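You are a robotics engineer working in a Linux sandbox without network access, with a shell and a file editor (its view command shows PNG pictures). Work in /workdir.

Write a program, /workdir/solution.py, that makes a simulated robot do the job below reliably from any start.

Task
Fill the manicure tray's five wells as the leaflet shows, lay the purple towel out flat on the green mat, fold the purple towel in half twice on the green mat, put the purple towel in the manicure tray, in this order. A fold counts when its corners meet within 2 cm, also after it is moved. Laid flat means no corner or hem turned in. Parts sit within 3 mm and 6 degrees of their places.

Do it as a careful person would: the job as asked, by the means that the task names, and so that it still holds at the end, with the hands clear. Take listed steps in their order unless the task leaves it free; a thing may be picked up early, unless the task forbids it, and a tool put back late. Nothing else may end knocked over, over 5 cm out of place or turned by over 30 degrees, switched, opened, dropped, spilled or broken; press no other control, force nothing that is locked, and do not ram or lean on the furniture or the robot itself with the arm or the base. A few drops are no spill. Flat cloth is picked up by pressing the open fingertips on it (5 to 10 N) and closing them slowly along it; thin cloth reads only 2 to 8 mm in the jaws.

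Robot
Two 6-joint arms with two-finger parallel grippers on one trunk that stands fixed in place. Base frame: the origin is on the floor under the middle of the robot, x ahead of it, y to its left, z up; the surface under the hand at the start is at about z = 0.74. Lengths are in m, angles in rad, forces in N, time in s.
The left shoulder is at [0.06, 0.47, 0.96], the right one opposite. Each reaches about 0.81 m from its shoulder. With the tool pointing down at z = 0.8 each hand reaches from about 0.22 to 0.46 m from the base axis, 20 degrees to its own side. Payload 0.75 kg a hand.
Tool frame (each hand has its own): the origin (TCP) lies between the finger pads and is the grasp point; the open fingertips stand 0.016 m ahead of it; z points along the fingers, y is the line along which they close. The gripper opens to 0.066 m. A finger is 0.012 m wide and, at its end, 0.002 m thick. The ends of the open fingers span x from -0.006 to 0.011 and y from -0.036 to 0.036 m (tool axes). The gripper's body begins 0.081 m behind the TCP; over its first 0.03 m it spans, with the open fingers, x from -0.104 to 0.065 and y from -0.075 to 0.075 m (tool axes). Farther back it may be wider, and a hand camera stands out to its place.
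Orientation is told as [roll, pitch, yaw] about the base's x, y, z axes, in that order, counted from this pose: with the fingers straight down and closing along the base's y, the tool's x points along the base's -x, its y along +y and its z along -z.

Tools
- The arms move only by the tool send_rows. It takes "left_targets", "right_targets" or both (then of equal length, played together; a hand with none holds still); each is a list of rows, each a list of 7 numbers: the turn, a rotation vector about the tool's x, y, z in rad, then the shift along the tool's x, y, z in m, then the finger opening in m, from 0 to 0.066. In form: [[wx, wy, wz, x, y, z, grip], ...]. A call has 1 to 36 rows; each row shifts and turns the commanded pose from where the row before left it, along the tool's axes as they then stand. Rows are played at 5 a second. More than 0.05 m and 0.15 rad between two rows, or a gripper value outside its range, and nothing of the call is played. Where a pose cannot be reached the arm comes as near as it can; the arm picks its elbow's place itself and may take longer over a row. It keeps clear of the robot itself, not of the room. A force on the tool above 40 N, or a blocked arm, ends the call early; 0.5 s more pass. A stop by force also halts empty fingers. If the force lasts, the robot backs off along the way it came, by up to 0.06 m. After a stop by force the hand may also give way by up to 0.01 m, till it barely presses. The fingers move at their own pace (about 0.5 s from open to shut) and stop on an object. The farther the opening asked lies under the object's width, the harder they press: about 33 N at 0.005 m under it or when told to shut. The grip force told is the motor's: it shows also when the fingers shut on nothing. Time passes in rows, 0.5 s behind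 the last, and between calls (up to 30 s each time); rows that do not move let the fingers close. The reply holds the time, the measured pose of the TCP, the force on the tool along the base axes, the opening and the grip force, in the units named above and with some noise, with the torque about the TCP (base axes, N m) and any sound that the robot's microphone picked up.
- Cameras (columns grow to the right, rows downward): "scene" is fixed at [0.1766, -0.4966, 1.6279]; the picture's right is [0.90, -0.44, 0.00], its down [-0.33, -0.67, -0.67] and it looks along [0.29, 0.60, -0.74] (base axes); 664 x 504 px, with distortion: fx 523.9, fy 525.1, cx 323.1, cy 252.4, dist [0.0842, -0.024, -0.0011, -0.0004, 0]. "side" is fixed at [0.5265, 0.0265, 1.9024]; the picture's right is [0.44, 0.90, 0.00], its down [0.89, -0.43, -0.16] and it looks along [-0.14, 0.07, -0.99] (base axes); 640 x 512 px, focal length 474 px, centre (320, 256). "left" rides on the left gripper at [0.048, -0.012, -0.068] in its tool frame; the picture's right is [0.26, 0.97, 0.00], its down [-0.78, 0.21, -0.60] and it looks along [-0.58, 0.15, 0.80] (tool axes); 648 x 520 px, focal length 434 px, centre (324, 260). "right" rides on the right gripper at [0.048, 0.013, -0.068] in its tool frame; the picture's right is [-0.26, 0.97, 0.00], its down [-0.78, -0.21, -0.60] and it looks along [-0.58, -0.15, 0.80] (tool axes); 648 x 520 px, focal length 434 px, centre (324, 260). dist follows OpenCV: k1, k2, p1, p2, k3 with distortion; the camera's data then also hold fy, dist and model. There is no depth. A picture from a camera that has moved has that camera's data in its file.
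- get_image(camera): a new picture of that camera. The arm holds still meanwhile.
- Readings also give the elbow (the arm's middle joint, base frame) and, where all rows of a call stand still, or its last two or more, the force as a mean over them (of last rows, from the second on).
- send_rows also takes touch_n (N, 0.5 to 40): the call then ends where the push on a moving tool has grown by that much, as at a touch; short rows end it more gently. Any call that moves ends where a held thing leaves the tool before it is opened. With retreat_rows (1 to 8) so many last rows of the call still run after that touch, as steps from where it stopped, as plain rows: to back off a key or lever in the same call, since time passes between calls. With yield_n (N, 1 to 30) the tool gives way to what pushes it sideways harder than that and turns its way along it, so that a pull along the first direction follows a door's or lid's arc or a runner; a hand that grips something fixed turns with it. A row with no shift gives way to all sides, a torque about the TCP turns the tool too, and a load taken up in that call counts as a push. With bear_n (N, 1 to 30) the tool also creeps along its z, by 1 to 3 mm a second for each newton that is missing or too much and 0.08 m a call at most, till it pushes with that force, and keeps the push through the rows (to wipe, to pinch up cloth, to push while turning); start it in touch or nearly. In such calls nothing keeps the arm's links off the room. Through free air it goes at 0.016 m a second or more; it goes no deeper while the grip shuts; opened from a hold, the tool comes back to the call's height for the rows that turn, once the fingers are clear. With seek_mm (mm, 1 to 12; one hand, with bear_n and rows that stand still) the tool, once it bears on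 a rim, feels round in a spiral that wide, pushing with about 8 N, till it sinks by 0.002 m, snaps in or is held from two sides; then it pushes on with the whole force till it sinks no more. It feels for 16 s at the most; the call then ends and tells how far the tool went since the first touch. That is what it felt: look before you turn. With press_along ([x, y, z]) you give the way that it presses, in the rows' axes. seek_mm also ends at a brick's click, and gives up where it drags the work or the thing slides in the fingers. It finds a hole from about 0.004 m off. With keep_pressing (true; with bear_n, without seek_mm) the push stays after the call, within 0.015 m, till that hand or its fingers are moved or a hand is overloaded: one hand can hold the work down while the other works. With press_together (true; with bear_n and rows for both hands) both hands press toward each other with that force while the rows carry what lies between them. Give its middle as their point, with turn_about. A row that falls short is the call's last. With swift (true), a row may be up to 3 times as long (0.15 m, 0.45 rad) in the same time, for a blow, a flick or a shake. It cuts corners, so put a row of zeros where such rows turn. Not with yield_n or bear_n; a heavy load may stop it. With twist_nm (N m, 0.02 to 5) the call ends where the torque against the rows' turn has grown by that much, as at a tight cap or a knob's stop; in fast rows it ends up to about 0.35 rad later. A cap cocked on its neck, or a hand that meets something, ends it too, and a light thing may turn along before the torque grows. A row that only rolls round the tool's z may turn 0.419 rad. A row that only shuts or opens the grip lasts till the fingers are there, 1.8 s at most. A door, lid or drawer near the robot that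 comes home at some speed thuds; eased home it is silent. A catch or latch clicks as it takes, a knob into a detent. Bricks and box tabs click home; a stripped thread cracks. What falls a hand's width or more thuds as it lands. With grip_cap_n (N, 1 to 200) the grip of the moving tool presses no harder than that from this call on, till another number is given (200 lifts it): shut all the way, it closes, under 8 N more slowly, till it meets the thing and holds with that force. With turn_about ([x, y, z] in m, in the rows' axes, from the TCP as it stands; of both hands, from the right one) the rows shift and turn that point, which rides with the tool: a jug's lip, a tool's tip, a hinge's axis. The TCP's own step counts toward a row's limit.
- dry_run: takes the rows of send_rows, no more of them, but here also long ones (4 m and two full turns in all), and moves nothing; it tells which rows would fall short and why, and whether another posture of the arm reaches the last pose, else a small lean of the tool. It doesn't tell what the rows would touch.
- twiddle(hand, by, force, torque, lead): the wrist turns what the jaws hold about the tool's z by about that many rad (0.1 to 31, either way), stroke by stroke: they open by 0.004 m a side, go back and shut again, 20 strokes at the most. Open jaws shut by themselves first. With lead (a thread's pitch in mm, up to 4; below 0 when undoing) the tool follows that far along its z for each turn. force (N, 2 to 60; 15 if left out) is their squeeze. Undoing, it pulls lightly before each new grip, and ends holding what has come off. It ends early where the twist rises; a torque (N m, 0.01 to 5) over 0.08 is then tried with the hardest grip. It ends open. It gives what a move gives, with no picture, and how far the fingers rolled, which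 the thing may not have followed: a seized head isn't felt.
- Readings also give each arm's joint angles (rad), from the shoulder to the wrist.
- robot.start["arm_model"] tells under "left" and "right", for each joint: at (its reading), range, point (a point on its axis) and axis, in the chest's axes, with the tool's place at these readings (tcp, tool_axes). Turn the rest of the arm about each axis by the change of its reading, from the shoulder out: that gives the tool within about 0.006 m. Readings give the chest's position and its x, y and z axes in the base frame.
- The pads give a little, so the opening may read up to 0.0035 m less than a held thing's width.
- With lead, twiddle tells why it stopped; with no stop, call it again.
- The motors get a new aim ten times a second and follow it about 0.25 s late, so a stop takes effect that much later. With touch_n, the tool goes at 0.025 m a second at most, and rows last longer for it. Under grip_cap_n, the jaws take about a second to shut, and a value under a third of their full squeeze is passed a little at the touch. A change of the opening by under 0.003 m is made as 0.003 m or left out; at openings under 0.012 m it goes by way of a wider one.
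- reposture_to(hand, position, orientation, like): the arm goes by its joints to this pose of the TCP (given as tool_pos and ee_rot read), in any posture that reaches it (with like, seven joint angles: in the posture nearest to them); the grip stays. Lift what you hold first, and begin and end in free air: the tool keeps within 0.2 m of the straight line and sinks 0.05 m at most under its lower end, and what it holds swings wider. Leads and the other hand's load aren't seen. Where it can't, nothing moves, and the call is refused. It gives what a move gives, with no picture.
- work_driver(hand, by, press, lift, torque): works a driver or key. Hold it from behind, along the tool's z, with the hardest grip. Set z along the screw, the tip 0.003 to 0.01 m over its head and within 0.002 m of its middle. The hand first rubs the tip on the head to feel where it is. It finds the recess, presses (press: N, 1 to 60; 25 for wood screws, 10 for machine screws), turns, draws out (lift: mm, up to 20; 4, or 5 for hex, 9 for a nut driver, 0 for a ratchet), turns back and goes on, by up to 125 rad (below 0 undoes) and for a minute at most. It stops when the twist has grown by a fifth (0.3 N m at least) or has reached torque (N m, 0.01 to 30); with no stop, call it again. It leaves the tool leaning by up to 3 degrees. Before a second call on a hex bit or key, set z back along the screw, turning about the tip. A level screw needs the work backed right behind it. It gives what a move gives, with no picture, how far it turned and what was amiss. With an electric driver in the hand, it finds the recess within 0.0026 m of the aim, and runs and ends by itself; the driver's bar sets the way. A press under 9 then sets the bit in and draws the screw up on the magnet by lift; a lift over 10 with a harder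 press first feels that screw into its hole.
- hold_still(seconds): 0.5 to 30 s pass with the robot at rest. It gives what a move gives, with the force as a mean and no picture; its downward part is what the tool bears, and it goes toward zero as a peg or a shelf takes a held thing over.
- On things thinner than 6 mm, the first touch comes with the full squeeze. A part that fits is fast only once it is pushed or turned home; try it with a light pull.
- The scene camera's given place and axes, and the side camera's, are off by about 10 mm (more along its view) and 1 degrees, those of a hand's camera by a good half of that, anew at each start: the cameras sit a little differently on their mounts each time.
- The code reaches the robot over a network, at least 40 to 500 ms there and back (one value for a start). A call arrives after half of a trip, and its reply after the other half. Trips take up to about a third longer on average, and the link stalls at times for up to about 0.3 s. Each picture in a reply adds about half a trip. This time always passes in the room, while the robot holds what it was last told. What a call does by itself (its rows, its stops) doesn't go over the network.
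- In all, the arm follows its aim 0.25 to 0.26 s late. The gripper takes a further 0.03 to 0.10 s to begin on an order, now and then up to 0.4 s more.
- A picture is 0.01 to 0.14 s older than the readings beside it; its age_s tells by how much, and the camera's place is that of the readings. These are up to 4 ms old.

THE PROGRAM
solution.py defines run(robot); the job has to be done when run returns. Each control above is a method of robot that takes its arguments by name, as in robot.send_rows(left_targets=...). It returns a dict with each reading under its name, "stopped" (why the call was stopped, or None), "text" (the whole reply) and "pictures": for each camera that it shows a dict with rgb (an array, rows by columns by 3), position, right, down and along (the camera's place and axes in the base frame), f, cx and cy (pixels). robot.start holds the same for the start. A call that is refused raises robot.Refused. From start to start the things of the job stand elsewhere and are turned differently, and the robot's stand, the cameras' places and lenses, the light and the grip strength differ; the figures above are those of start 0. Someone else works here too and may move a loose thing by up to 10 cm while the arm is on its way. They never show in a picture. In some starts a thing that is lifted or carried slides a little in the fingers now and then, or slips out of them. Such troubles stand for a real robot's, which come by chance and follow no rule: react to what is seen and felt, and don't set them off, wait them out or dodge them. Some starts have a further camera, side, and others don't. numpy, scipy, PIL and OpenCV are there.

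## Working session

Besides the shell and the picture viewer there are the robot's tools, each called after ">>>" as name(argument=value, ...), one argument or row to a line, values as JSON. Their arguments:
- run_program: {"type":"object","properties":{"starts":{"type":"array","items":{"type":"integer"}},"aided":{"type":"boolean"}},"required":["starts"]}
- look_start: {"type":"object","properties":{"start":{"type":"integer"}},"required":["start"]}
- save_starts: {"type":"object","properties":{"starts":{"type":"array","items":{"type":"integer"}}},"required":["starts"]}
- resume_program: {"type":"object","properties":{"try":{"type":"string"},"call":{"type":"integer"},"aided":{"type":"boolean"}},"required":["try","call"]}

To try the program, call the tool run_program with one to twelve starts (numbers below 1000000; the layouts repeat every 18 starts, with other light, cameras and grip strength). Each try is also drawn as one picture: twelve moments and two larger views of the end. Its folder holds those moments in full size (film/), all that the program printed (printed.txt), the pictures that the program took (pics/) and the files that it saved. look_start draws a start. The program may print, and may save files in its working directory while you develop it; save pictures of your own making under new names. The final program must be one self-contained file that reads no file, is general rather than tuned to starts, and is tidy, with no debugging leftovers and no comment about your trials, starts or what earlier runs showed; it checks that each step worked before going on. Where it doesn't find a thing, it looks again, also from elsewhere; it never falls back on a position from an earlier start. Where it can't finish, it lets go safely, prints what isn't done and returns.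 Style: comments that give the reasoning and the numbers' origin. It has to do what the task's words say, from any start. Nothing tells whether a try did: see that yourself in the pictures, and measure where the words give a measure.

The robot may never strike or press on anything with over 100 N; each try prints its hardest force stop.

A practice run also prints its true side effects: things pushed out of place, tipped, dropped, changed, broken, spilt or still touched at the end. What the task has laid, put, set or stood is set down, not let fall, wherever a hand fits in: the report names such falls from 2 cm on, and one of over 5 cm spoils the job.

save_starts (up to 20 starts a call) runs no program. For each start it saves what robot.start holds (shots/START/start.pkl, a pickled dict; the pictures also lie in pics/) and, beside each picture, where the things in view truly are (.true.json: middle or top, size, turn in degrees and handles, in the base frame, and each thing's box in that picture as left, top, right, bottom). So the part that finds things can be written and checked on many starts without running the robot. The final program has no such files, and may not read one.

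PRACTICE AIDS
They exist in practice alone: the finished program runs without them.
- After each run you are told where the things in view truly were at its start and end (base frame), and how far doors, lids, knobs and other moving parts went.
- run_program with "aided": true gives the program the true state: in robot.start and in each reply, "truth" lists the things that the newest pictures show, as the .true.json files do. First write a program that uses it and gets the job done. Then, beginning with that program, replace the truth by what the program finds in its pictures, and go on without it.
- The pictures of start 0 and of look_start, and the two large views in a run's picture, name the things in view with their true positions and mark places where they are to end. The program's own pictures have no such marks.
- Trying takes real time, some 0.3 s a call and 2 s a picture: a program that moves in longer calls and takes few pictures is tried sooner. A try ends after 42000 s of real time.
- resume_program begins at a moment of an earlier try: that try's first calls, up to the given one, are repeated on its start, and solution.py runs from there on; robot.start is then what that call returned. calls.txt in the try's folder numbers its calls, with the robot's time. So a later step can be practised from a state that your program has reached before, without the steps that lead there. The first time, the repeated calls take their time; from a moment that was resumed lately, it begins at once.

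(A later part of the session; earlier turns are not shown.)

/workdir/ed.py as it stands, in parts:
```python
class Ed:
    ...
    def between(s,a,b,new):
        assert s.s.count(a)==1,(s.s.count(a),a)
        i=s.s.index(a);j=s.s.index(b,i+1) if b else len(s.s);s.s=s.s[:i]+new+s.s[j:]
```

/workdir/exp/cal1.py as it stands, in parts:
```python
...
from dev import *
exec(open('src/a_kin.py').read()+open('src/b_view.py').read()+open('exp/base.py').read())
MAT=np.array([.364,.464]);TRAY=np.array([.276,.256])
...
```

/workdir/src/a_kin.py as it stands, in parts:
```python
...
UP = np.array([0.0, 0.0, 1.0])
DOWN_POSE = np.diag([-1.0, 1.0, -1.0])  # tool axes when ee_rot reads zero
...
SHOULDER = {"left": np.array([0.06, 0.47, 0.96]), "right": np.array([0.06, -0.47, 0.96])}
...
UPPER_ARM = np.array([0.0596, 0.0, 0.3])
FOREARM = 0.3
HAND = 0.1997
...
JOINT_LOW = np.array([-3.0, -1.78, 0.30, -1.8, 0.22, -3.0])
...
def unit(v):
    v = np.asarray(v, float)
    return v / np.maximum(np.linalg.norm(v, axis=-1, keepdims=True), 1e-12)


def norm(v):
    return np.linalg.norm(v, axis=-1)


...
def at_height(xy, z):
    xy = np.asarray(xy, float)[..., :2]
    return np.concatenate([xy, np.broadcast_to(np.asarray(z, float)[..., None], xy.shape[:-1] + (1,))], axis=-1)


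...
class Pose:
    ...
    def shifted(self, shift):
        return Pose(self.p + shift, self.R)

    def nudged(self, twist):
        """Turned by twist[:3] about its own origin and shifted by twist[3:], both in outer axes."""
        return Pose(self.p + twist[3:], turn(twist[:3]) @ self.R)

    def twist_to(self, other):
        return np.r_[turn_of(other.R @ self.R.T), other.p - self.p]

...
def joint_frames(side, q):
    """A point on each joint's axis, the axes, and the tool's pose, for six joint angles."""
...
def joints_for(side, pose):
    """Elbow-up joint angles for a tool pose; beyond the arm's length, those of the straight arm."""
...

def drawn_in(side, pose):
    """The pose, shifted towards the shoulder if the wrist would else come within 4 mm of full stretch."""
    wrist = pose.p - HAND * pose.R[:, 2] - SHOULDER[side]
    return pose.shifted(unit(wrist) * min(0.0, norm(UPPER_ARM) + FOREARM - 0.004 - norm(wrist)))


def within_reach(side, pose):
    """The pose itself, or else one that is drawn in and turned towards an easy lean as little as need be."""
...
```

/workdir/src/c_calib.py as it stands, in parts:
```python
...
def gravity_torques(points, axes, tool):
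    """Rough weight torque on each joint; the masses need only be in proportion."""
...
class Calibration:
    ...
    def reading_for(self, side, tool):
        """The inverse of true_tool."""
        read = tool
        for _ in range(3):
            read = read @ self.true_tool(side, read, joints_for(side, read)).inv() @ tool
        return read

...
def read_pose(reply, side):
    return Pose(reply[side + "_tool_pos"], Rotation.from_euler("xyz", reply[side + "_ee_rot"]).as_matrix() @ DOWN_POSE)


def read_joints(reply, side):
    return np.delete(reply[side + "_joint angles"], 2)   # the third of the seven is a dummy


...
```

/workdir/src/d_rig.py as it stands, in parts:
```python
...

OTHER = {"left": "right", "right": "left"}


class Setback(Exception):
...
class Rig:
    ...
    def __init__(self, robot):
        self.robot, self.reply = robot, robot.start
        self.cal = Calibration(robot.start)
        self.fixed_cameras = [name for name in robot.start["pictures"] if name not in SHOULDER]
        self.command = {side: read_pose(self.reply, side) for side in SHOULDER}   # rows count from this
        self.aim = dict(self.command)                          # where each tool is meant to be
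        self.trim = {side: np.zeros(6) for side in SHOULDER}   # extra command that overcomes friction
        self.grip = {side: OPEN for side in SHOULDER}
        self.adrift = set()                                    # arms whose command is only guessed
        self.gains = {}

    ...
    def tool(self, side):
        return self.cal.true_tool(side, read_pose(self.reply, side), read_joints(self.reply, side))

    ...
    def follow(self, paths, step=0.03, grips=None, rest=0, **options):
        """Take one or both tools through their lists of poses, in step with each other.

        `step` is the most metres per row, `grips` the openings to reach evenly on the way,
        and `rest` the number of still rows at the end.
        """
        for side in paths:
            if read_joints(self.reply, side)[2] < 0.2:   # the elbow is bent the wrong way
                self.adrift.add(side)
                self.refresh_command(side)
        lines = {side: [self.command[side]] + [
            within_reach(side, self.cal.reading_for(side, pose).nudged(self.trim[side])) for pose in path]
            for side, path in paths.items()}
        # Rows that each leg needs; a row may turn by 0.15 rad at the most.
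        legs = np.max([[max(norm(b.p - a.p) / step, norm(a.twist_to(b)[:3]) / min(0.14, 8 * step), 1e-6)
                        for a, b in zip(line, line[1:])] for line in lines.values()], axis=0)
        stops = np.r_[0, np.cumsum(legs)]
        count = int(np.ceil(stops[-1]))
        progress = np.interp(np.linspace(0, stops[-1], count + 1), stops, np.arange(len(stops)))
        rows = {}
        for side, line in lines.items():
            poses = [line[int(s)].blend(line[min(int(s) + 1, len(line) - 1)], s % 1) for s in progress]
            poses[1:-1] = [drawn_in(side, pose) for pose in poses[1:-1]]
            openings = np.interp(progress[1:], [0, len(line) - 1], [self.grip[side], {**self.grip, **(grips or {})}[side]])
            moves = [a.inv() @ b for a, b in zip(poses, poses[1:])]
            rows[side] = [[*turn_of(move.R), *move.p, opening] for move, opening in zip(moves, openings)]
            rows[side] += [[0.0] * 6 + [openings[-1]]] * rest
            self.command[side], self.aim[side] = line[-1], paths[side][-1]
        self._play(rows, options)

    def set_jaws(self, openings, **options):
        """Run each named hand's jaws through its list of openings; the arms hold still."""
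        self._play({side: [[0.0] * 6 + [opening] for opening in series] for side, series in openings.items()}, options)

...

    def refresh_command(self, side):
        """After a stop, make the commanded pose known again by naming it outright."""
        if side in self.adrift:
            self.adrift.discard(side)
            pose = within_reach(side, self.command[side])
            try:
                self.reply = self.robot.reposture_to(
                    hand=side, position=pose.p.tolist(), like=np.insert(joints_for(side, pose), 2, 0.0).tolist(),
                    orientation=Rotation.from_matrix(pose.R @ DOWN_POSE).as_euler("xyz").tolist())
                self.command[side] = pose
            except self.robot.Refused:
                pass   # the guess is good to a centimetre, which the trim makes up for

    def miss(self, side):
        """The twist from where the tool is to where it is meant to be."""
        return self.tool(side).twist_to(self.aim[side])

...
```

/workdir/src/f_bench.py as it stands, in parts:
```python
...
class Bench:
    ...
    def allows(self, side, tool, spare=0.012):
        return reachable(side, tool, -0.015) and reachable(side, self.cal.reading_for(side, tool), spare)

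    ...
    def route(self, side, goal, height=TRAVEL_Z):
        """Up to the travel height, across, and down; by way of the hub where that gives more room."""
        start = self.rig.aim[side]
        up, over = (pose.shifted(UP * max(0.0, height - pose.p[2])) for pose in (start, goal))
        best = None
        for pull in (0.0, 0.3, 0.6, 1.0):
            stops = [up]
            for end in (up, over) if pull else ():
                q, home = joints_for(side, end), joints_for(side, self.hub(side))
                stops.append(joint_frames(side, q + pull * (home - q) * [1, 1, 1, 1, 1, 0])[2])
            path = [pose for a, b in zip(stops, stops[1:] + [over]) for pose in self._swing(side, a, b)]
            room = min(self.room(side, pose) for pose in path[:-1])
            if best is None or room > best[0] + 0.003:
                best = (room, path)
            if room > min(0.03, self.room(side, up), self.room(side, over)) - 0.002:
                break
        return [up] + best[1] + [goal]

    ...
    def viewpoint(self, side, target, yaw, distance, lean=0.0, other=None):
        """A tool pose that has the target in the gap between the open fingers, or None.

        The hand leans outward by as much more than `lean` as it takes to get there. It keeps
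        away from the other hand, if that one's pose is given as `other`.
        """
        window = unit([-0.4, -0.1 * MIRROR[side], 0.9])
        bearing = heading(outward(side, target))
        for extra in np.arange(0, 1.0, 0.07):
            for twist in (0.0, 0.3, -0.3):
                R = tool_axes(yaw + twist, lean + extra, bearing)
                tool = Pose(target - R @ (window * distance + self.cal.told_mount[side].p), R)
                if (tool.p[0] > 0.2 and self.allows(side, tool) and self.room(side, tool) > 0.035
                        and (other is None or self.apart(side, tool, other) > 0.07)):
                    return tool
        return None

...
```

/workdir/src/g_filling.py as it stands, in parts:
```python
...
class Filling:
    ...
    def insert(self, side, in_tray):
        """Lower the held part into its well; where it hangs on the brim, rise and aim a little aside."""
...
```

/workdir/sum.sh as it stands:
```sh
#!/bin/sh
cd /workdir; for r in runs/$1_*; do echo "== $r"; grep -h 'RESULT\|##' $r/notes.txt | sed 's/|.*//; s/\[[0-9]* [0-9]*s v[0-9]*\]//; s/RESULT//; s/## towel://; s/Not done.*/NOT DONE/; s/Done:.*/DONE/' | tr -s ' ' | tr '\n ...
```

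```bash
cd /workdir && cat runs/096*/notes.txt | cut -c1-230 | head -50; ./sum.sh 091 | cut -c1-420; FROM=091 python3 - < exp/f2.py | tail -30
```

```text
[35 134s v0] [0.0, 0.0025, 0.0019, 0.0261, 0.0131, 0.0044] res [ 5.  13.1  9.8  5.4  5.2  6. ] [ 1.4  1.7  0.1 -0.6  0.1  0.9] tq [0.  5.7 3.5 0.2 0.3 0. ]
[35 134s v0] [0.0, 0.0026, 0.0025, 0.0198, 0.0088, 0.0262] res [ 2.8 13.   8.   4.9  5.2  6.5] [ 0.1  1.7 -0.  -0.9 -0.5  0.2] tq [0.  5.7 3.5 0.3 0.3 0. ]
[35 134s v0] end real 121 cpu 2 MB 103
[35 130s v0] [0.0, 0.0023, 0.0029, 0.0256, 0.0059, -0.0381] res [ 3.2 12.1 12.6  5.2  6.2  5.6] [ 1.4  1.5  0.1 -1.3  0.   1.1] tq [0.  5.7 3.5 0.2 0.3 0. ]
[35 130s v0] [0.0, 0.0027, 0.002, 0.023, 0.0128, 0.0114] res [ 3.  11.6  9.5  3.9  4.7  7.1] [-0.1  1.   0.1  0.5 -0.  -0.9] tq [0.  5.7 3.5 0.3 0.3 0. ]
[35 130s v0] end real 120 cpu 2 MB 103
== runs/091_start50
 slant 0.22;
 +1; fold1 A 3,4 B 3,5 ; ## it does not lie neatly folded; slant 0.22;
 +1; ## the move was stopped: stopped in row 18 (left hand): the force on the tool passed its limit at 40 N (the readings are from after the stop); the commanded pose is now the measured one; ## the move was stopped: stopped in row 4 (left hand): the force on the tool passed its limit at 40 N (the readings are from after the stop); the commanded pose is now the measured one; ## the move was stopped: stopped in row 10
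 -1; fold1 A 6,-1 B 1,4 ; fold2 A 5,0 B 1,18 B-A -4,1 SPREAD 18 ; slid A 6,1 B 1,19 B-A -5,2 SPREAD 19 ; measured 19.0; ## its bottom layer was left behind; slant 0.22;
 +1; fold1 A 2,5 B 5,8 ; fold2 A 1,5 B 2,9 B-A 4,6 SPREAD 14 ; slid A 1,5 B 2,9 B-A 4,7 SPREAD 15 ; measured 13.9; even A -1,13 B -2,6 B-A 2,-1 SPREAD 13 ; measured 19.1; even A -2,10 B -3,7 B-A 1,1 SPREAD 10 ; measured 13.9; even A -2,11 B -4,10 B-A -1,2 SPREAD 13 ; measured 12.6; stow A 0,14 B -4,4 B-A -8,-2 SPREAD 14 ; ## its corners cannot be made out;

== runs/091_start51
 slant 0.1;
 +1; fold1 A 16,1 B 10,-1 ; fold2 A 15,1 B 4,22 B-A 1,1 SPREAD 22 ; slid A 15,1 B 5,22 B-A 0,2 SPREAD 23 ; measured 22.2; ## its bottom layer was left behind; slant 0.22;
 -1; fold1 A 14,20 B 3,5 ; fold2 A 14,21 B 4,17 B-A -14,-5 SPREAD 33 ; slid A 15,21 B 3,18 B-A -14,-4 SPREAD 33 ; measured 18.7; slant 0.22;
 -1; fold1 A 13,11 B 22,10 ; fold2 A 14,9 B 23,13 B-A -3,0 SPREAD 26 ; slid A 14,9 B 24,14 B-A -3,1 SPREAD 28 ; measured 27.5; ## its bottom layer was left behind; slant 0.22;
 +1; ## the move was stopped: stopped in row 6 (right hand): the held thing left the tool; the commanded pose is now the measured one;

== runs/091_start52
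 ## its lowest corner is not to be seen; slant 0.22;
 -1; fold1 A 1,6 B 6,7 ; fold2 A 2,6 B 4,12 B-A -3,-5 SPREAD 15 ; slid A 2,7 B 3,14 B-A -4,-4 SPREAD 16 ; measured 44.8; even A 13,3 B -4,9 B-A -8,-4 SPREAD 16 ; measured 13.9; ## its bottom layer was left behind; slant 0.22;
 +1; fold1 A 3,1 B 6,4 ; fold2 A 3,1 B -6,26 B-A 8,-1 SPREAD 27 ; ## it does not lie neatly folded; slant 0.22;
 -1; fold1 A 9,4 B 5,6 ; fold2 A 8,3 B 7,19 B-A -3,2 SPREAD 20 ; slid A 9,3 B 8,18 B-A -3,2 SPREAD 19 ; measured 19.3; ## its bottom layer was left behind; slant 0.22;
 -1; fold1 A 1,8 B 6,9 ; fold2 A 1,8 B 6,13 B-A -3,-4 SPREAD 16 ; slid A 1,7 B 5,14 B-A -3,-3 SPREAD 15 ; measured 16.6; even A 10,11 B 1,6 B-A -12,-6 SPREAD 23 ; measured 16.8;

== runs/091_start53
 slant 0.22;
 -1; fold1 A 5,11 B 12,10 ; fold2 A 6,10 B 8,11 B-A 3,-5 SPREAD 16 ; slid A 6,10 B 7,12 B-A 3,-4 SPREAD 15 ; measured 14.4; ## it does not lie neatly folded; slant 0.22;
 +1; fold1 A 9,4 B 14,2 ; ## it does not lie neatly folded; ## the towel is not in the fingers; slant 0.22;
 +1; fold1 A 7,-3 B 7,2 ; fold2 A 6,-3 B 3,14 B-A 0,1 SPREAD 14 ; slid A 7,-3 B 2,15 B-A 0,3 SPREAD 15 ; measured 17.0; ## it does not lie neatly folded;

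== runs/091_start54
 slant 0.1;
 -1; fold1 A 13,3 B 15,3 ; fold2 A 14,2 B 15,15 B-A -6,2 SPREAD 22 ; slid A 14,2 B 14,17 B-A -6,2 SPREAD 22 ; measured 21.3; ## the move was stopped: stopped in row 9 (left hand): the held thing left the tool; the commanded pose is now the measured one; slant 0.22;
 -1; fold1 A 14,9 B 13,6 ; fold2 A 16,7 B 14,13 B-A -4,6 SPREAD 20 ; ## it does not lie neatly folded; slant 0.22;
 +1; fold1 A 6,1 B 4,7 ; fold2 A 6,2 B 3,6 B-A -4,11 SPREAD 15 ; slid A 5,2 B 3,7 B-A -4,12 SPREAD 16 ; measured 16.0; even A 5,10 B -1,6 B-A -2,2 SPREAD 11 ; measured 18.6; even A 0,19 B -1,5 B-A -4,-7 SPREAD 19 ; measured 18.7; even A -5,24 B 0,4 B-A -4,-11 SPREAD 25 ; measured 20.6; ## the move was stopped: stopped in row 6 (left hand): the force on the tool passed its limit at 40 N (the readings are from after th
 +1; fold1 A 14,2 B 3,2 ; fold2 A 13,0 B -3,18 B-A -6,6 SPREAD 21 ; slid A 13,-1 B -3,19 B-A -6,7 SPREAD 22 ; measured 18.4; even A 11,7 B -7,18 B-A -13,3 SPREAD 24 ; measured 20.5; even A 16,5 B -9,15 B-A -18,10 SPREAD 34 ; measured 25.0;

== runs/091_start55
 ## red polish: the move was stopped: stopped in row 4 (left hand): the held thing left the tool; the commanded pose is now the measured one; ## pink polish: the move was stopped: stopped in row 17 (left hand): the held thing left the tool; the commanded pose is now the measured one; slant 0.22;
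 -1; fold1 A 13,6 B 4,10 ; fold2 A 13,4 B 5,13 B-A -9,7 SPREAD 18 ; slid A 12,5 B 3,15 B-A -11,9 SPREAD 21 ; measured 19.2; ## its bottom layer was left behind; ## the move was stopped: stopped in row 5 (left hand): the held thing left the tool; the commanded pose is now the measured one; ## the move was stopped: stopped in row 5 (left hand): the held thing left the tool; the commanded pose is now the measured one; s
 -1; fold1 A 4,4 B 4,6 ; fold2 A 3,4 B 2,18 B-A -10,-6 SPREAD 21 ; slid A 3,4 B 2,18 B-A -10,-5 SPREAD 20 ; measured 18.2; ## it does not lie neatly folded; slant 0.22;
 -1; fold1 A 9,1 B 3,4 ; fold2 A 9,1 B 1,20 B-A -13,1 SPREAD 21 ; slid A 9,1 B 1,19 B-A -13,1 SPREAD 20 ; measured 19.0;

== runs/091_start56
 ## pink polish: the move was stopped: stopped in row 5 (left hand): the held thing left the tool; the commanded pose is now the measured one; slant 0.1;
 +1; fold1 A 2,3 B 6,6 ; fold2 A 1,3 B 0,10 B-A 7,3 SPREAD 12 ; slid A 2,3 B 0,11 B-A 7,5 SPREAD 14 ; measured 15.0; ## it does not lie neatly folded; slant 0.22;
 +1; fold1 A 6,3 B 5,2 ; fold2 A 5,3 B -1,17 B-A 0,6 SPREAD 17 ; slid A 6,3 B -1,17 B-A 0,7 SPREAD 17 ; measured 15.0; ## the move was stopped: stopped in row 12 (left hand): the held thing left the tool; the commanded pose is now the measured one; slant 0.22;
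 +1; ## the move was stopped: stopped in row 11 (right hand): the force on the tool passed its limit at 40 N (the readings are from after the stop); the commanded pose is now the measured one; ## the move was stopped: stopped in row 3 (right hand): the force on the tool passed its limit at 40 N (the readings are from after the stop); the commanded pose is now the measured one; ## the move was stopped: stopped in row 
 +1; fold1 A 4,-1 B 0,-2 ; fold2 A 4,-1 B 0,17 B-A 6,4 SPREAD 17 ; slid A 3,-1 B 0,18 B-A 6,5 SPREAD 18 ; measured 16.0; ## it does not lie neatly folded; slant 0.22;
 -1; fold1 A 6,4 B -2,6 ; fold2 A 6,4 B 0,16 B-A -7,4 SPREAD 16 ; slid A 6,4 B -2,17 B-A -7,4 SPREAD 17 ; measured 18.1; even A 1,6 B -6,16 B-A -9,2 SPREAD 18 ; measured 17.5; even A -1,9 B -7,12 B-A -12,2 SPREAD 20 ; measured 13.9;

== runs/091_start57
 slant 0.1;
 -1; fold1 A -4,7 B 3,9 ; fold2 A -2,7 B 3,11 B-A 9,-3 SPREAD 15 ; slid A -3,7 B 2,12 B-A 9,-3 SPREAD 16 ; measured 19.1; even A 0,11 B -3,12 B-A 7,-6 SPREAD 20 ; measured 14.3; even A 6,12 B -8,13 B-A 3,-6 SPREAD 19 ; measured 15.3; ## its bottom layer was left behind; slant 0.22;
 -1; fold1 A -4,7 B 3,11 ; fold2 A -3,7 B 7,11 B-A 11,-6 SPREAD 17 ; slid A -4,6 B 6,12 B-A 10,-5 SPREAD 16 ; measured 19.0; even A -2,13 B 4,10 B-A 8,-9 SPREAD 22 ; measured 31.0; even A 2,15 B -1,5 B-A 1,-10 SPREAD 19 ; measured 18.7; even A -3,17 B -1,3 B-A -5,-8 SPREAD 18 ; ## its corners cannot be made out; stow A -3,19 B -3,2 B-A -10,-8 SPREAD 20 ; measured 27.6; ## the move was stopped: stopped in row 6 (right
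 +1; fold1 A 3,2 B 3,6 ; fold2 A 3,2 B 0,10 B-A 1,9 SPREAD 15 ; slid A 3,2 B 0,11 B-A 0,10 SPREAD 16 ; measured 15.1; even A 0,9 B -3,13 B-A -2,6 SPREAD 17 ; measured 16.3; ## it does not lie neatly folded;

== runs/091_start58
 ## pink polish: the move was stopped: stopped in row 5 (left hand): the held thing left the tool; the commanded pose is now the measured one; ## pink polish: it is no longer where it was; ## the move was stopped: stopped in row 17 (right hand): the arm was blocked; the commanded pose is now the measured one; ## the move was stopped: stopped in row 18 (right hand): the arm was blocked; the commanded pose is now the m

== runs/091_start59
 slant 0.1;
 +1; fold1 A 5,-2 B 3,0 ; ## it does not lie neatly folded; ## it is not seen to hang from the hand; slant 0.22;
 -1; fold1 A 9,5 B 2,6 ; fold2 A 9,4 B 1,12 B-A -9,13 SPREAD 22 ; slid A 9,5 B -1,13 B-A -10,14 SPREAD 24 ; measured 22.6; ## the move was stopped: stopped in row 9 (left hand): the held thing left the tool; the commanded pose is now the measured one; slant 0.1;
 -1; fold1 A 5,2 B 1,2 ; fold2 A 5,1 B 1,21 B-A -4,4 SPREAD 21 ; slid A 5,1 B -1,21 B-A -6,4 SPREAD 21 ; measured 21.0; even A 1,10 B -4,17 B-A -7,-7 SPREAD 21 ; measured 16.5; even A -1,13 B -5,15 B-A -11,-3 SPREAD 19 ; measured 15.2; ## its bottom layer was left behind;

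== runs/091_start66
 slant 0.22;
 +1; fold1 A 4,6 B 10,6 ; fold2 A 4,5 B -2,19 B-A 6,2 SPREAD 19 ; ## it does not lie neatly folded; slant 0.1;
 -1; fold1 A 4,3 B 2,4 ; fold2 A 5,3 B -1,13 B-A -4,3 SPREAD 13 ; slid A 5,3 B -2,14 B-A -5,3 SPREAD 14 ; measured 14.3; even A 2,5 B -4,10 B-A -8,1 SPREAD 13 ; measured 12.8; even A -2,9 B -5,9 B-A -13,4 SPREAD 21 ; measured 22.0; even A 0,11 B -5,9 B-A -17,1 SPREAD 23 ; measured 22.8; ## the move was stopped: stopped in row 12 (left hand): the held thing left the tool; the commanded pose is now the measured one; sl
 +1; fold1 A -3,5 B 2,4 ; fold2 A -3,5 B -3,17 B-A 5,3 SPREAD 17 ; slid A -2,4 B -3,17 B-A 5,3 SPREAD 17 ; measured 16.5; ## it does not lie neatly folded; slant 0.22;
 -1; fold1 A 8,5 B 6,10 ; fold2 A 7,4 B 3,9 B-A 0,4 SPREAD 12 ; slid A 7,4 B 2,10 B-A 0,5 SPREAD 13 ; measured 15.0;

== runs/091_start67
 slant 0.22;
 -1; fold1 A 10,3 B 5,7 ; fold2 A 10,3 B 6,16 B-A -10,6 SPREAD 18 ; slid A 11,3 B 6,17 B-A -10,6 SPREAD 18 ; measured 19.3; ## its bottom layer was left behind; slant 0.1;
 -1; fold1 A 6,4 B 9,1 ; ## it does not lie neatly folded; ## the towel is not in the fingers; slant 0.1;
 -1; fold1 A 10,1 B 7,5 ; fold2 A 10,-1 B 2,17 B-A 6,-1 SPREAD 17 ; slid A 10,-1 B 2,19 B-A 7,0 SPREAD 19 ; measured 20.4; even A 15,-1 B -2,14 B-A 3,-2 SPREAD 15 ; measured 15.0; even A 22,4 B -8,16 B-A -3,-5 SPREAD 22 ; measured 17.5; ## its bottom layer was left behind;

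091_52 664 +1 f1 3,1 6,4 w 10.1 9.4 9.5 9.4 down z 0 x 409 hiB [  1  17 -13] nip-B2 [ 51  11 -26] B [-7 26] B2-A [ 12 -14] z [22 31]
091_52 868 -1 f1 9,4 5,6 w 6.8 6.3 4.7 4.7 down z 0 x 412 hiB [ 17  12 -22] nip-B2 [ 54  -3 -25] B [ 6 19] B2-A [-6 -8] z [15 27]
091_52 1093 -1 f1 1,8 6,9 w 8.8 7.6 7.4 7.4 down z 0 x 409 hiB [ 20  45 -15] nip-B2 [ 56  23 -18] B [ 5 13] B2-A [ -6 -11] z [13 34]
091_53 473 -1 f1 5,11 12,10 w 8.1 7.0 6.2 5.9 down z 4 x 386 hiB [17 23  1] nip-B2 [ 59   7 -21] B [ 8 11] B2-A [ -1 -10] z [24 29]
091_53 816 +1 f1 9,4 14,2 w 7.8 6.2 5.3 5.6 down z 4 x 385 hiB [ 31  36 -11] nip-B2 [ 61  16 -15] B [ 7 21] B2-A [  4 -11] z [25 32]
091_53 1125 +1 f1 7,-3 7,2 w 8.4 5.9 5.9 5.9 down z 4 x 385 hiB [ 23  25 -21] nip-B2 [ 56   2 -20] B [ 2 14] B2-A [-1 -6] z [26 29]
091_54 416 -1 f1 13,3 15,3 w 7.8 6.0 6.0 6.0 down z 5 x 384 hiB [19 39 -7] nip-B2 [ 54  24 -25] B [14 16] B2-A [-13  -6] z [16 29]
091_54 641 -1 f1 14,9 13,6 w 7.9 6.0 5.4 5.4 down z 4 x 377 hiB [ 9 67  0] nip-B2 [ 36  43 -16] B [13 14] B2-A [-10  -1] z [16 31]
091_54 828 +1 f1 6,1 4,7 w 7.0 6.2 6.2 6.1 down z 5 x 379 hiB [ 7 72  1] nip-B2 [38 41 -9] B [3 6] B2-A [-6  8] z [17 27]
091_54 1205 +1 f1 14,2 3,2 w 8.6 6.1 5.9 5.9 down z 4 x 376 hiB [10 63 -2] nip-B2 [ 43  34 -16] B [-4 18] B2-A [-4 -4] z [15 22]
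091_55 580 -1 f1 13,6 4,10 w 10.6 10.1 9.7 9.9 down z 0 x 399 hiB [  5  19 -11] nip-B2 [ 38  21 -33] B [ 4 13] B2-A [-12   0] z [14 24]
091_55 1155 -1 f1 4,4 4,6 w 8.7 8.7 8.0 7.6 down z 0 x 401 hiB [ 12   7 -16] nip-B2 [ 45   5 -24] B [ 2 18] B2-A [-10 -15] z [12 27]
091_55 1477 -1 f1 9,1 3,4 w 8.7 8.6 6.3 6.1 down z -1 x 406 hiB [  7   9 -21] nip-B2 [ 40   6 -36] B [ 1 20] B2-A [-14 -10] z [12 22]
091_56 482 +1 f1 2,3 6,6 w 8.3 6.2 5.7 6.0 down z 4 x 452 hiB [ 25  53 -22] nip-B2 [ 51  29 -12] B [-1 10] B2-A [ 8 -2] z [25 26]
091_56 727 +1 f1 6,3 5,2 w 9.2 6.0 5.7 5.7 down z 4 x 450 hiB [ 18  27 -14] nip-B2 [ 57  11 -12] B [-1 17] B2-A [ 0 -2] z [25 28]
091_56 1028 +1 f1 4,-1 0,-2 w 8.5 6.2 6.2 6.2 down z 4 x 452 hiB [ 24  27 -12] nip-B2 [ 59  -1 -14] B [ 0 17] B2-A [ 6 -4] z [23 24]
091_56 1269 -1 f1 6,4 -2,6 w 6.9 6.4 6.2 6.2 down z 4 x 455 hiB [ 10  19 -26] nip-B2 [ 49 -10 -24] B [ 0 16] B2-A [-7 -4] z [18 31]
091_57 493 -1 f1 -4,7 3,9 w 7.4 5.5 5.5 5.5 down z 4 x 460 hiB [24 23 -6] nip-B2 [ 54  -6 -11] B [ 2 11] B2-A [ 8 -8] z [23 34]
091_57 804 -1 f1 -4,7 3,11 w 6.6 4.7 4.7 4.7 down z 4 x 458 hiB [ 21  17 -10] nip-B2 [ 49  -9 -20] B [ 6 12] B2-A [  8 -10] z [22 34]
091_57 1300 +1 f1 3,2 3,6 w 8.2 6.2 5.9 5.5 down z 4 x 457 hiB [ 25  22 -20] nip-B2 [ 55  -8 -10] B [ 0 10] B2-A [0 4] z [19 26]
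091_59 565 +1 f1 5,-2 3,0 w 8.7 4.6 4.6 4.6 down z 4 x 408 hiB [ 10  26 -19] nip-B2 [ 41   4 -27] B [ 5 18] B2-A [  8 -17] z [14 28]
091_59 762 -1 f1 9,5 2,6 w 7.2 6.1 6.1 6.1 down z 4 x 402 hiB [  9  50 -13] nip-B2 [ 43  25 -24] B [ 0 12] B2-A [-10   6] z [19 31]
091_59 963 -1 f1 5,2 1,2 w 9.1 7.2 5.7 5.7 down z 4 x 402 hiB [ 19  17 -11] nip-B2 [ 40 -11 -30] B [ 0 21] B2-A [-4 -6] z [19 38]
091_66 486 +1 f1 4,6 10,6 w 6.5 6.0 5.7 5.7 down z 4 x 415 hiB [ 4 75 -6] nip-B2 [ 26  48 -14] B [-3 19] B2-A [ 7 -8] z [21 28]
091_66 690 -1 f1 4,3 2,4 w 8.0 6.3 6.0 6.0 down z 4 x 418 hiB [ 13  28 -19] nip-B2 [ 51   0 -26] B [-1 13] B2-A [-4 -4] z [26 33]
091_66 1029 +1 f1 -3,5 2,4 w 9.2 6.0 5.7 5.7 down z 5 x 408 hiB [ 16  58 -17] nip-B2 [ 51  27 -21] B [-3 17] B2-A [ 6 -6] z [24 31]
091_66 1329 -1 f1 8,5 6,10 w 8.0 6.3 6.0 5.5 down z 5 x 410 hiB [ 14  30 -19] nip-B2 [ 51   8 -25] B [3 9] B2-A [-2  0] z [28 33]
091_67 446 -1 f1 10,3 5,7 w 9.0 6.4 6.2 6.2 down z 5 x 384 hiB [ 14  36 -24] nip-B2 [ 57   9 -25] B [ 6 16] B2-A [-13  -2] z [16 32]
091_67 743 -1 f1 6,4 9,1 w 9.0 6.4 6.2 6.2 down z 5 x 380 hiB [-25 -34  21] nip-B2 [ 30 -30  -7] B [ -6 -17] B2-A [12 11] z [27 27]
091_67 1106 -1 f1 10,1 7,5 w 7.6 6.2 6.2 6.2 down z 5 x 388 hiB [ 13  39 -15] nip-B2 [ 55  14 -17] B [ 1 17] B2-A [ 6 -9] z [23 29]
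```

```bash
cd /workdir && python3 - <<'E'
from ed import Ed
with Ed('a_kin.py') as r:
    r('''def drawn_in(side, pose):
    """The pose, shifted towards the shoulder if the wrist would else come within 4 mm of full stretch."""
    wrist = pose.p - HAND * pose.R[:, 2] - SHOULDER[side]
    return pose.shifted(unit(wrist) * min(0.0, norm(UPPER_ARM) + FOREARM - 0.004 - norm(wrist)))
''','''def drawn_in(side, pose, spare=0.004):
    """The pose, shifted level towards the shoulder if the arm would else have less than `spare` of its stretch left."""
    wrist = pose.p - HAND * pose.R[:, 2] - SHOULDER[side]
    reach = np.sqrt(max(0.04, (norm(UPPER_ARM) + FOREARM - spare) ** 2 - wrist[2] ** 2))
    return pose.shifted(at_height(unit(wrist[:2]), 0.0) * min(0.0, reach - norm(wrist[:2])))
''')
with Ed('d_rig.py') as r:
    r('''OTHER = {"left": "right", "right": "left"}
''','''OTHER = {"left": "right", "right": "left"}
SOFTNESS = np.array([0, 0.0025, 0.0023, 0.023, 0.01, 0])   # rad per N m by which each joint reads off its command
''')
    r('''        self.adrift = set()                                    # arms whose command is only guessed
''','''        self.adrift = set(SHOULDER)                            # arms whose command is only guessed
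''')
    r('''        for side in paths:
            if read_joints(self.reply, side)[2] < 0.2:   # the elbow is bent the wrong way
                self.adrift.add(side)
                self.refresh_command(side)
        lines = {side: [self.command[side]] + [
            within_reach(side, self.cal.reading_for(side, pose).nudged(self.trim[side])) for pose in path]
            for side, path in paths.items()}
''','''        for side in paths:
            if read_joints(self.reply, side)[2] < JOINT_LOW[2]:   # the elbow is straight, or bent the wrong way
                self.refresh_command(side)
        lines = {side: [self.command[side]] + [self._command_for(side, pose) for pose in path] for side, path in paths.items()}
''')
    r('''    def set_jaws(self, openings, **options):''','''    def _command_for(self, side, tool):
        """What to command so that the tool is at a pose once the arm has sagged under its weight."""
        read = self.cal.reading_for(side, tool)
        q = joints_for(side, read)
        frames = joint_frames(side, q)
        sag = frames[2].twist_to(joint_frames(side, q + SOFTNESS * gravity_torques(*frames))[2])
        return within_reach(side, read.nudged(self.trim[side] - sag))

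    def set_jaws(self, openings, **options):''')
    r.between('''    def refresh_command(self, side):''','''    def miss(self, side):''','''    def refresh_command(self, side):
        """Make the commanded pose known by naming one outright: near by, and with the elbow well bent."""
        pose = within_reach(side, drawn_in(side, self.command[side], 0.04))
        with contextlib.suppress(self.robot.Refused):   # the guess is good to a centimetre, which the trim makes up for
            self.reply = self.robot.reposture_to(
                hand=side, position=pose.p.tolist(), like=np.insert(joints_for(side, pose), 2, 0.0).tolist(),
                orientation=Rotation.from_matrix(pose.R @ DOWN_POSE).as_euler("xyz").tolist())
            self.command[side] = read_pose(self.reply, side) if self.reply["stopped"] else pose
            self.adrift = self.adrift | {side} if self.reply["stopped"] else self.adrift - {side}

''')
with Ed('f_bench.py') as r:
    r('''        up, over = (pose.shifted(UP * max(0.0, height - pose.p[2])) for pose in (start, goal))
''','''        up, over = (drawn_in(side, pose.shifted(UP * max(0.0, height - pose.p[2])), 0.012) for pose in (start, goal))
''')
    r('''if (tool.p[0] > 0.2 and self.allows(side, tool) and''','''if (tool.p[0] > 0.2 and self.allows(side, tool, 0.02) and''')
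E
cat ed.py; grep -n "refresh_command\|adrift\|trim\b\|trim\[" src/*.py | cut -c1-170; sed -n '/def miss/,+3p' src/d_rig.py; cat exp/lift.py exp/e19.py
```

```text
class Ed:
    def __init__(s,f): s.f='/workdir/src/'+f; s.s=open(s.f).read()
    def __enter__(s): return s
    def __exit__(s,t,*a):
        if t is None: open(s.f,'w').write(s.s)
    def __call__(s,a,b):
        assert s.s.count(a)==1,(s.s.count(a),a)
        s.s=s.s.replace(a,b)
    def between(s,a,b,new):
        assert s.s.count(a)==1,(s.s.count(a),a)
        i=s.s.index(a);j=s.s.index(b,i+1) if b else len(s.s);s.s=s.s[:i]+new+s.s[j:]
src/d_rig.py:71:        self.trim = {side: np.zeros(6) for side in SHOULDER}   # extra command that overcomes friction
src/d_rig.py:73:        self.adrift = set(SHOULDER)                            # arms whose command is only guessed
src/d_rig.py:125:                self.refresh_command(side)
src/d_rig.py:150:        return within_reach(side, read.nudged(self.trim[side] - sag))
src/d_rig.py:165:                    self.trim[side][:] = 0
src/d_rig.py:166:                    self.adrift.add(side)
src/d_rig.py:173:    def refresh_command(self, side):
src/d_rig.py:176:        with contextlib.suppress(self.robot.Refused):   # the guess is good to a centimetre, which the trim makes up for
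src/d_rig.py:181:            self.adrift = self.adrift | {side} if self.reply["stopped"] else self.adrift - {side}
src/d_rig.py:187:    def retrim(self, side, gain=0.85):
src/d_rig.py:190:        self.trim[side] = np.clip(self.trim[side] + gain * self.miss(side), -limit, limit)
src/d_rig.py:193:        """Go straight to the goals in stages, and trim after each.
src/d_rig.py:202:                self.retrim(side)
src/f_bench.py:133:            if side in self.rig.adrift:
src/f_bench.py:135:                self.rig.refresh_command(side)
src/f_bench.py:136:            self.rig.trim[side][:] = 0
src/g_filling.py:118:            self.rig.refresh_command(side)
src/g_filling.py:333:        rig.trim[side][5] = max(rig.trim[side][5], 0.0) + 0.008   # friction now works the other way
src/g_filling.py:409:            # Stages are long and the last trim is gentle, since a joint that turns back lags anew.
src/g_filling.py:413:            rig.retrim(side, 0.6)
src/g_filling.py:431:        self.rig.trim[side][5] += 0.008
src/h_cloth.py:269:            rig.trim[side][:] = 0
src/h_cloth.py:325:        rig.trim[side][:] = 0
src/h_cloth.py:331:            self.rig.retrim(side)
src/h_cloth.py:342:            rig.trim[side][5] = max(rig.trim[side][5], 0.0) + 0.008   # friction now works the other way
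    def miss(self, side):
        """The twist from where the tool is to where it is meant to be."""
        return self.tool(side).twist_to(self.aim[side])

k='left'
def begin(q):
    global c,way
    way=unit(q[2]-q[0]);rig.look('scene');L=truthc(b)[:,:2];m=L.mean(0);c=m+way*((L-m)@way).min()
def say(tag,cams=('right','left')):
    for x in cams: rig.look(x)
    D=(truthc(b)[TRUTH['order']]-at_height(c,.74))*1000;D[:,:2]=D[:,:2]@np.array([way,left_of(way)]).T
    T=rig.tool(k);f=lambda n:'%d,%d,%d'%(n[:2]@way,n[:2]@left_of(way),n[2]);s=np.sign(T.R[:2,1]@way)
    tips=[f((T.outer(NIP+[0,x*s*rig.width(k)/2,0])-at_height(c,.74))*1000) for x in (-1,1)]
    W=b.mat@Pose(at_height(TRUTH['green matT']['top'],.74),np.eye(3)).inv()
    note(tag,'w%.1f'%(rig.width(k)*1000),'tips',*tips,'F',np.round(rig.reply[k+'_contact_force']),'C',*[','.join('%d'%round(x) for x in d) for d in D],'mid',f((W.outer(np.array(TRUTH['purple towel']['centre']))-at_height(c,.74))*1000))
def side_cam(other,ahead=.035):
    p=at_height(c+ahead*way,MAT_Z+.015);best=None
    for yaw in np.arange(-3.1,3.1,.3):
      for lean in (-.3,0,.3,.6):
        for d in (.2,.24,.3):
            T=b.viewpoint(OTHER[k],p,yaw,d,lean,other=other)
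            if T:
                r=(T@rig.cal.mount[OTHER[k]]).p-p;s=abs(unit(r)[:2]@left_of(way))-1.5*d
                if best is None or s>best[0]: best=(s,T,r)
                break
    note('cam',best[2]*1000);return best[1]
def staged(OFF=.01,lead=0.,n=4):
    plan=h.pinch_plan(k,c+OFF*way,way,4,.25)
    b.travel({k:plan.wide.shifted(UP*.09),'right':b.hub('right')},TABLE_Z+.16,grips={k:plan.opening});b.travel({'right':side_cam(plan.wide)})
    rig.creep({k:plan.wide.shifted(UP*.03)},[.5,1.]);z=h.press_down({k:plan.wide},.03)[k];say('down')
    end=plan.shut.shifted(at_height(lead*plan.across,0.))
    for s in np.linspace(0,1,n+1)[1:]:
        rig.follow({k:[plan.wide.blend(end,s).shifted(UP*z)]},.002,grips={k:plan.opening*(1-s)},grip_cap_n=200,rest=3*int(s==1));say('%.2f'%s)
    h.holding[k]=wrap(h.yaw(k)-heading(plan.across));rig.trim[k][:]=0
    rig.follow({k:[plan.shut.shifted(UP*.045)]},.012);say('up')
    t.swing_packet(c,way,[(.105,.12)],step=.018);say('one')

def spade(d,z,w,roll):
    p=at_height(c+d*way,MAT_Z+z);best=None
    for yaw in (heading(way)+np.pi/2*SG,heading(way)-np.pi/2*SG):
        T=h.astride(p,way,tool_axes(yaw),w,roll)
        if b.allows(k,T,.008): return T
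    raise Setback('reach')
SG=1
def scoop(path,roll=.96,w=.06,step=.003):
    T=lambda d,z,w=w,r=roll:spade(d/1000,z/1000,w,r)
    b.travel({k:T(-20,80),OTHER[k]:b.hub(OTHER[k])},TABLE_Z+.16,grips={k:w});note('room',b.room(k,T(-10,0),w,touching=True))
    rig.creep({k:T(-14,8)},[.4,.7,1.]);say('near',[k])
    for d,z in path:
        rig.follow({k:[T(d,z)]},step);say('%d,%d'%(d,z),[k])
    rig.follow({k:[T(d,z+12,0.,.85)]},.002,grips={k:0},grip_cap_n=200,rest=3);say('shut',[k])
    h.holding[k]=wrap(h.yaw(k)-heading(way));rig.trim[k][:]=0
    h.carry({k:[at_height(c+a*way,MAT_Z+z) for a,z in ((.06,.06),(.105,.12))]},{k:heading(way)},{k:.5*way},step=.018);say('one',[k])
JOINT_LOW[3]=-2.55;JOINT_HIGH[3]=2.55;RESERVE[3]=.4
def slice_in(path,roll=.96,w=.06,step=.004):
    global c
    ax=np.array(axes_of(Q[0]));c=truthc(b)[TRUTH['order']][0,:2]
    def T(x,y,z,w=w,r=roll): return h.astride(at_height(c+np.array([x,y])@ax/1000,MAT_Z+z/1000),way,tool_axes(heading(way)+np.pi/2*SG),w,r)
    x,y,z=path[0]
    b.travel({k:T(x,y-10,80),OTHER[k]:b.hub(OTHER[k])},TABLE_Z+.16,grips={k:w})
    rig.creep({k:T(x,y-3,8)},[.4,.7,1.])
    for p in path:
        rig.follow({k:[T(*p)]},step);say(str(p),[k])
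    x,y,z=p
    rig.follow({k:[T(x,y,z+12,0.,.85)]},.002,grips={k:0},grip_cap_n=200,rest=3);say('shut',[k])
    h.holding[k]=wrap(h.yaw(k)-heading(way));rig.trim[k][:]=0
    h.carry({k:[at_height(c+a*way,MAT_Z+z) for a,z in ((.06,.06),(.105,.12))]},{k:heading(way)},{k:.5*way},step=.018);say('one',[k])

def drag(shift):
    global c
    ax=np.array(axes_of(Q[0]));p=c+np.array([.07,.11])@ax;yaw=heading(ax[1])+np.pi
    def T(p,z): return h.pose_at(k,at_height(p,MAT_Z+z),yaw)
    b.travel({k:T(p,.11),OTHER[k]:b.hub(OTHER[k])},TABLE_Z+.16,grips={k:OPEN});rig.creep({k:T(p,.046)},[.5,1.]);z=h.press_down({k:T(p,.016)},.03)[k]
    give=lambda p:np.interp(norm(p-SHOULDER[k][:2]),[.3,.7],[.002,.013])
    rig.follow({k:[T(p+s*np.array(shift),.016-give(p+s*np.array(shift))) for s in np.linspace(0,1,9)[1:]]},.015);say('dragged',['right'])
    rig.trim[k][:]=0;rig.move(k,rig.aim[k].shifted(UP*.1));begin(Q[0])
def trial(OFF=.008,lead=0.,bite=.05,high=.012,press=1.,rel=.018,step=.002,cap=0,lay=True,cams=('scene',)):
    global c,way
    plan=h.pinch_plan(k,c+OFF*way,way,4,.25)
    b.travel({k:plan.wide.shifted(UP*.09),OTHER[k]:b.hub(OTHER[k])},TABLE_Z+.16,grips={k:plan.opening})
    rig.creep({k:plan.wide.shifted(UP*.03)},[.5,1.]);z=h.press_down({k:plan.wide},.03)[k];say('down',[k])
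    end=plan.shut.shifted(at_height(lead*plan.across,0.))
    path=[end]
    if cap:
        a=plan.across;R=turn(.012/plan.opening*at_height(left_of(a),0.))@plan.wide.R;pin=c+(OFF+.05)*way;path=[]
        for w in np.linspace(plan.opening,0,9)[1:]:
            r=min(cap,high/max(w,1e-3));path.append(h.astride(at_height(pin+a*(lead-w*np.cos(r)),MAT_Z+max(0,.005-w/2)*np.sin(r)),a,R,w,r))
        path=[T.shifted(-at_height(a,0.)*lead*max(0,.67-i/3)) for i,T in enumerate(path)]
    rig.follow({k:[T.shifted(UP*z*press) for T in path]},step,grips={k:0},grip_cap_n=200,rest=3);say('shut',[k])
    h.holding[k]=wrap(h.yaw(k)-heading(plan.across));rig.trim[k][:]=0
    rig.follow({k:[path[-1].shifted(UP*.045-at_height(plan.across,0.)*lead)]},.012);say('up',[k])
    sw=lambda st,lean=0,**o:h.carry({k:[at_height(c+a*way,MAT_Z+z) for a,z in st]},{k:heading(way)},{k:lean*way},**o)
    sw([(.105,.12)],step=.018);say('one',[k])
    if not lay: return
    sw([(.175,.2),(.235,.265),(.22,.27)],step=.018,rest=3);say('hung',[k])
    sw([(0.22, 0.22), (0.175, 0.18), (0.115, 0.125), (0.06, 0.068)],.5,step=.012)
    h.settle({k:b.ground(c+.034*way)+UP*rel});say('laid',[k]);h.let_go({k:-.6*way});say('end',[k])
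@spied
def run(robot):
    VERB.clear()
    L=open('/workdir/queue.txt').read().strip().split('\n');open('/workdir/queue.txt','w').write('\n'.join(L[1:]));note('RESULT VAR',L[0])
    b,tag,ex=restore(robot);t=Towel(b);q=ex['q']
    globals().update(b=b,t=t,h=t.hands,rig=b.rig,Q=q)
    exec(open('/workdir/exp/lift.py').read(),globals());exec(L[0],globals())
SPYPICS=[]
```

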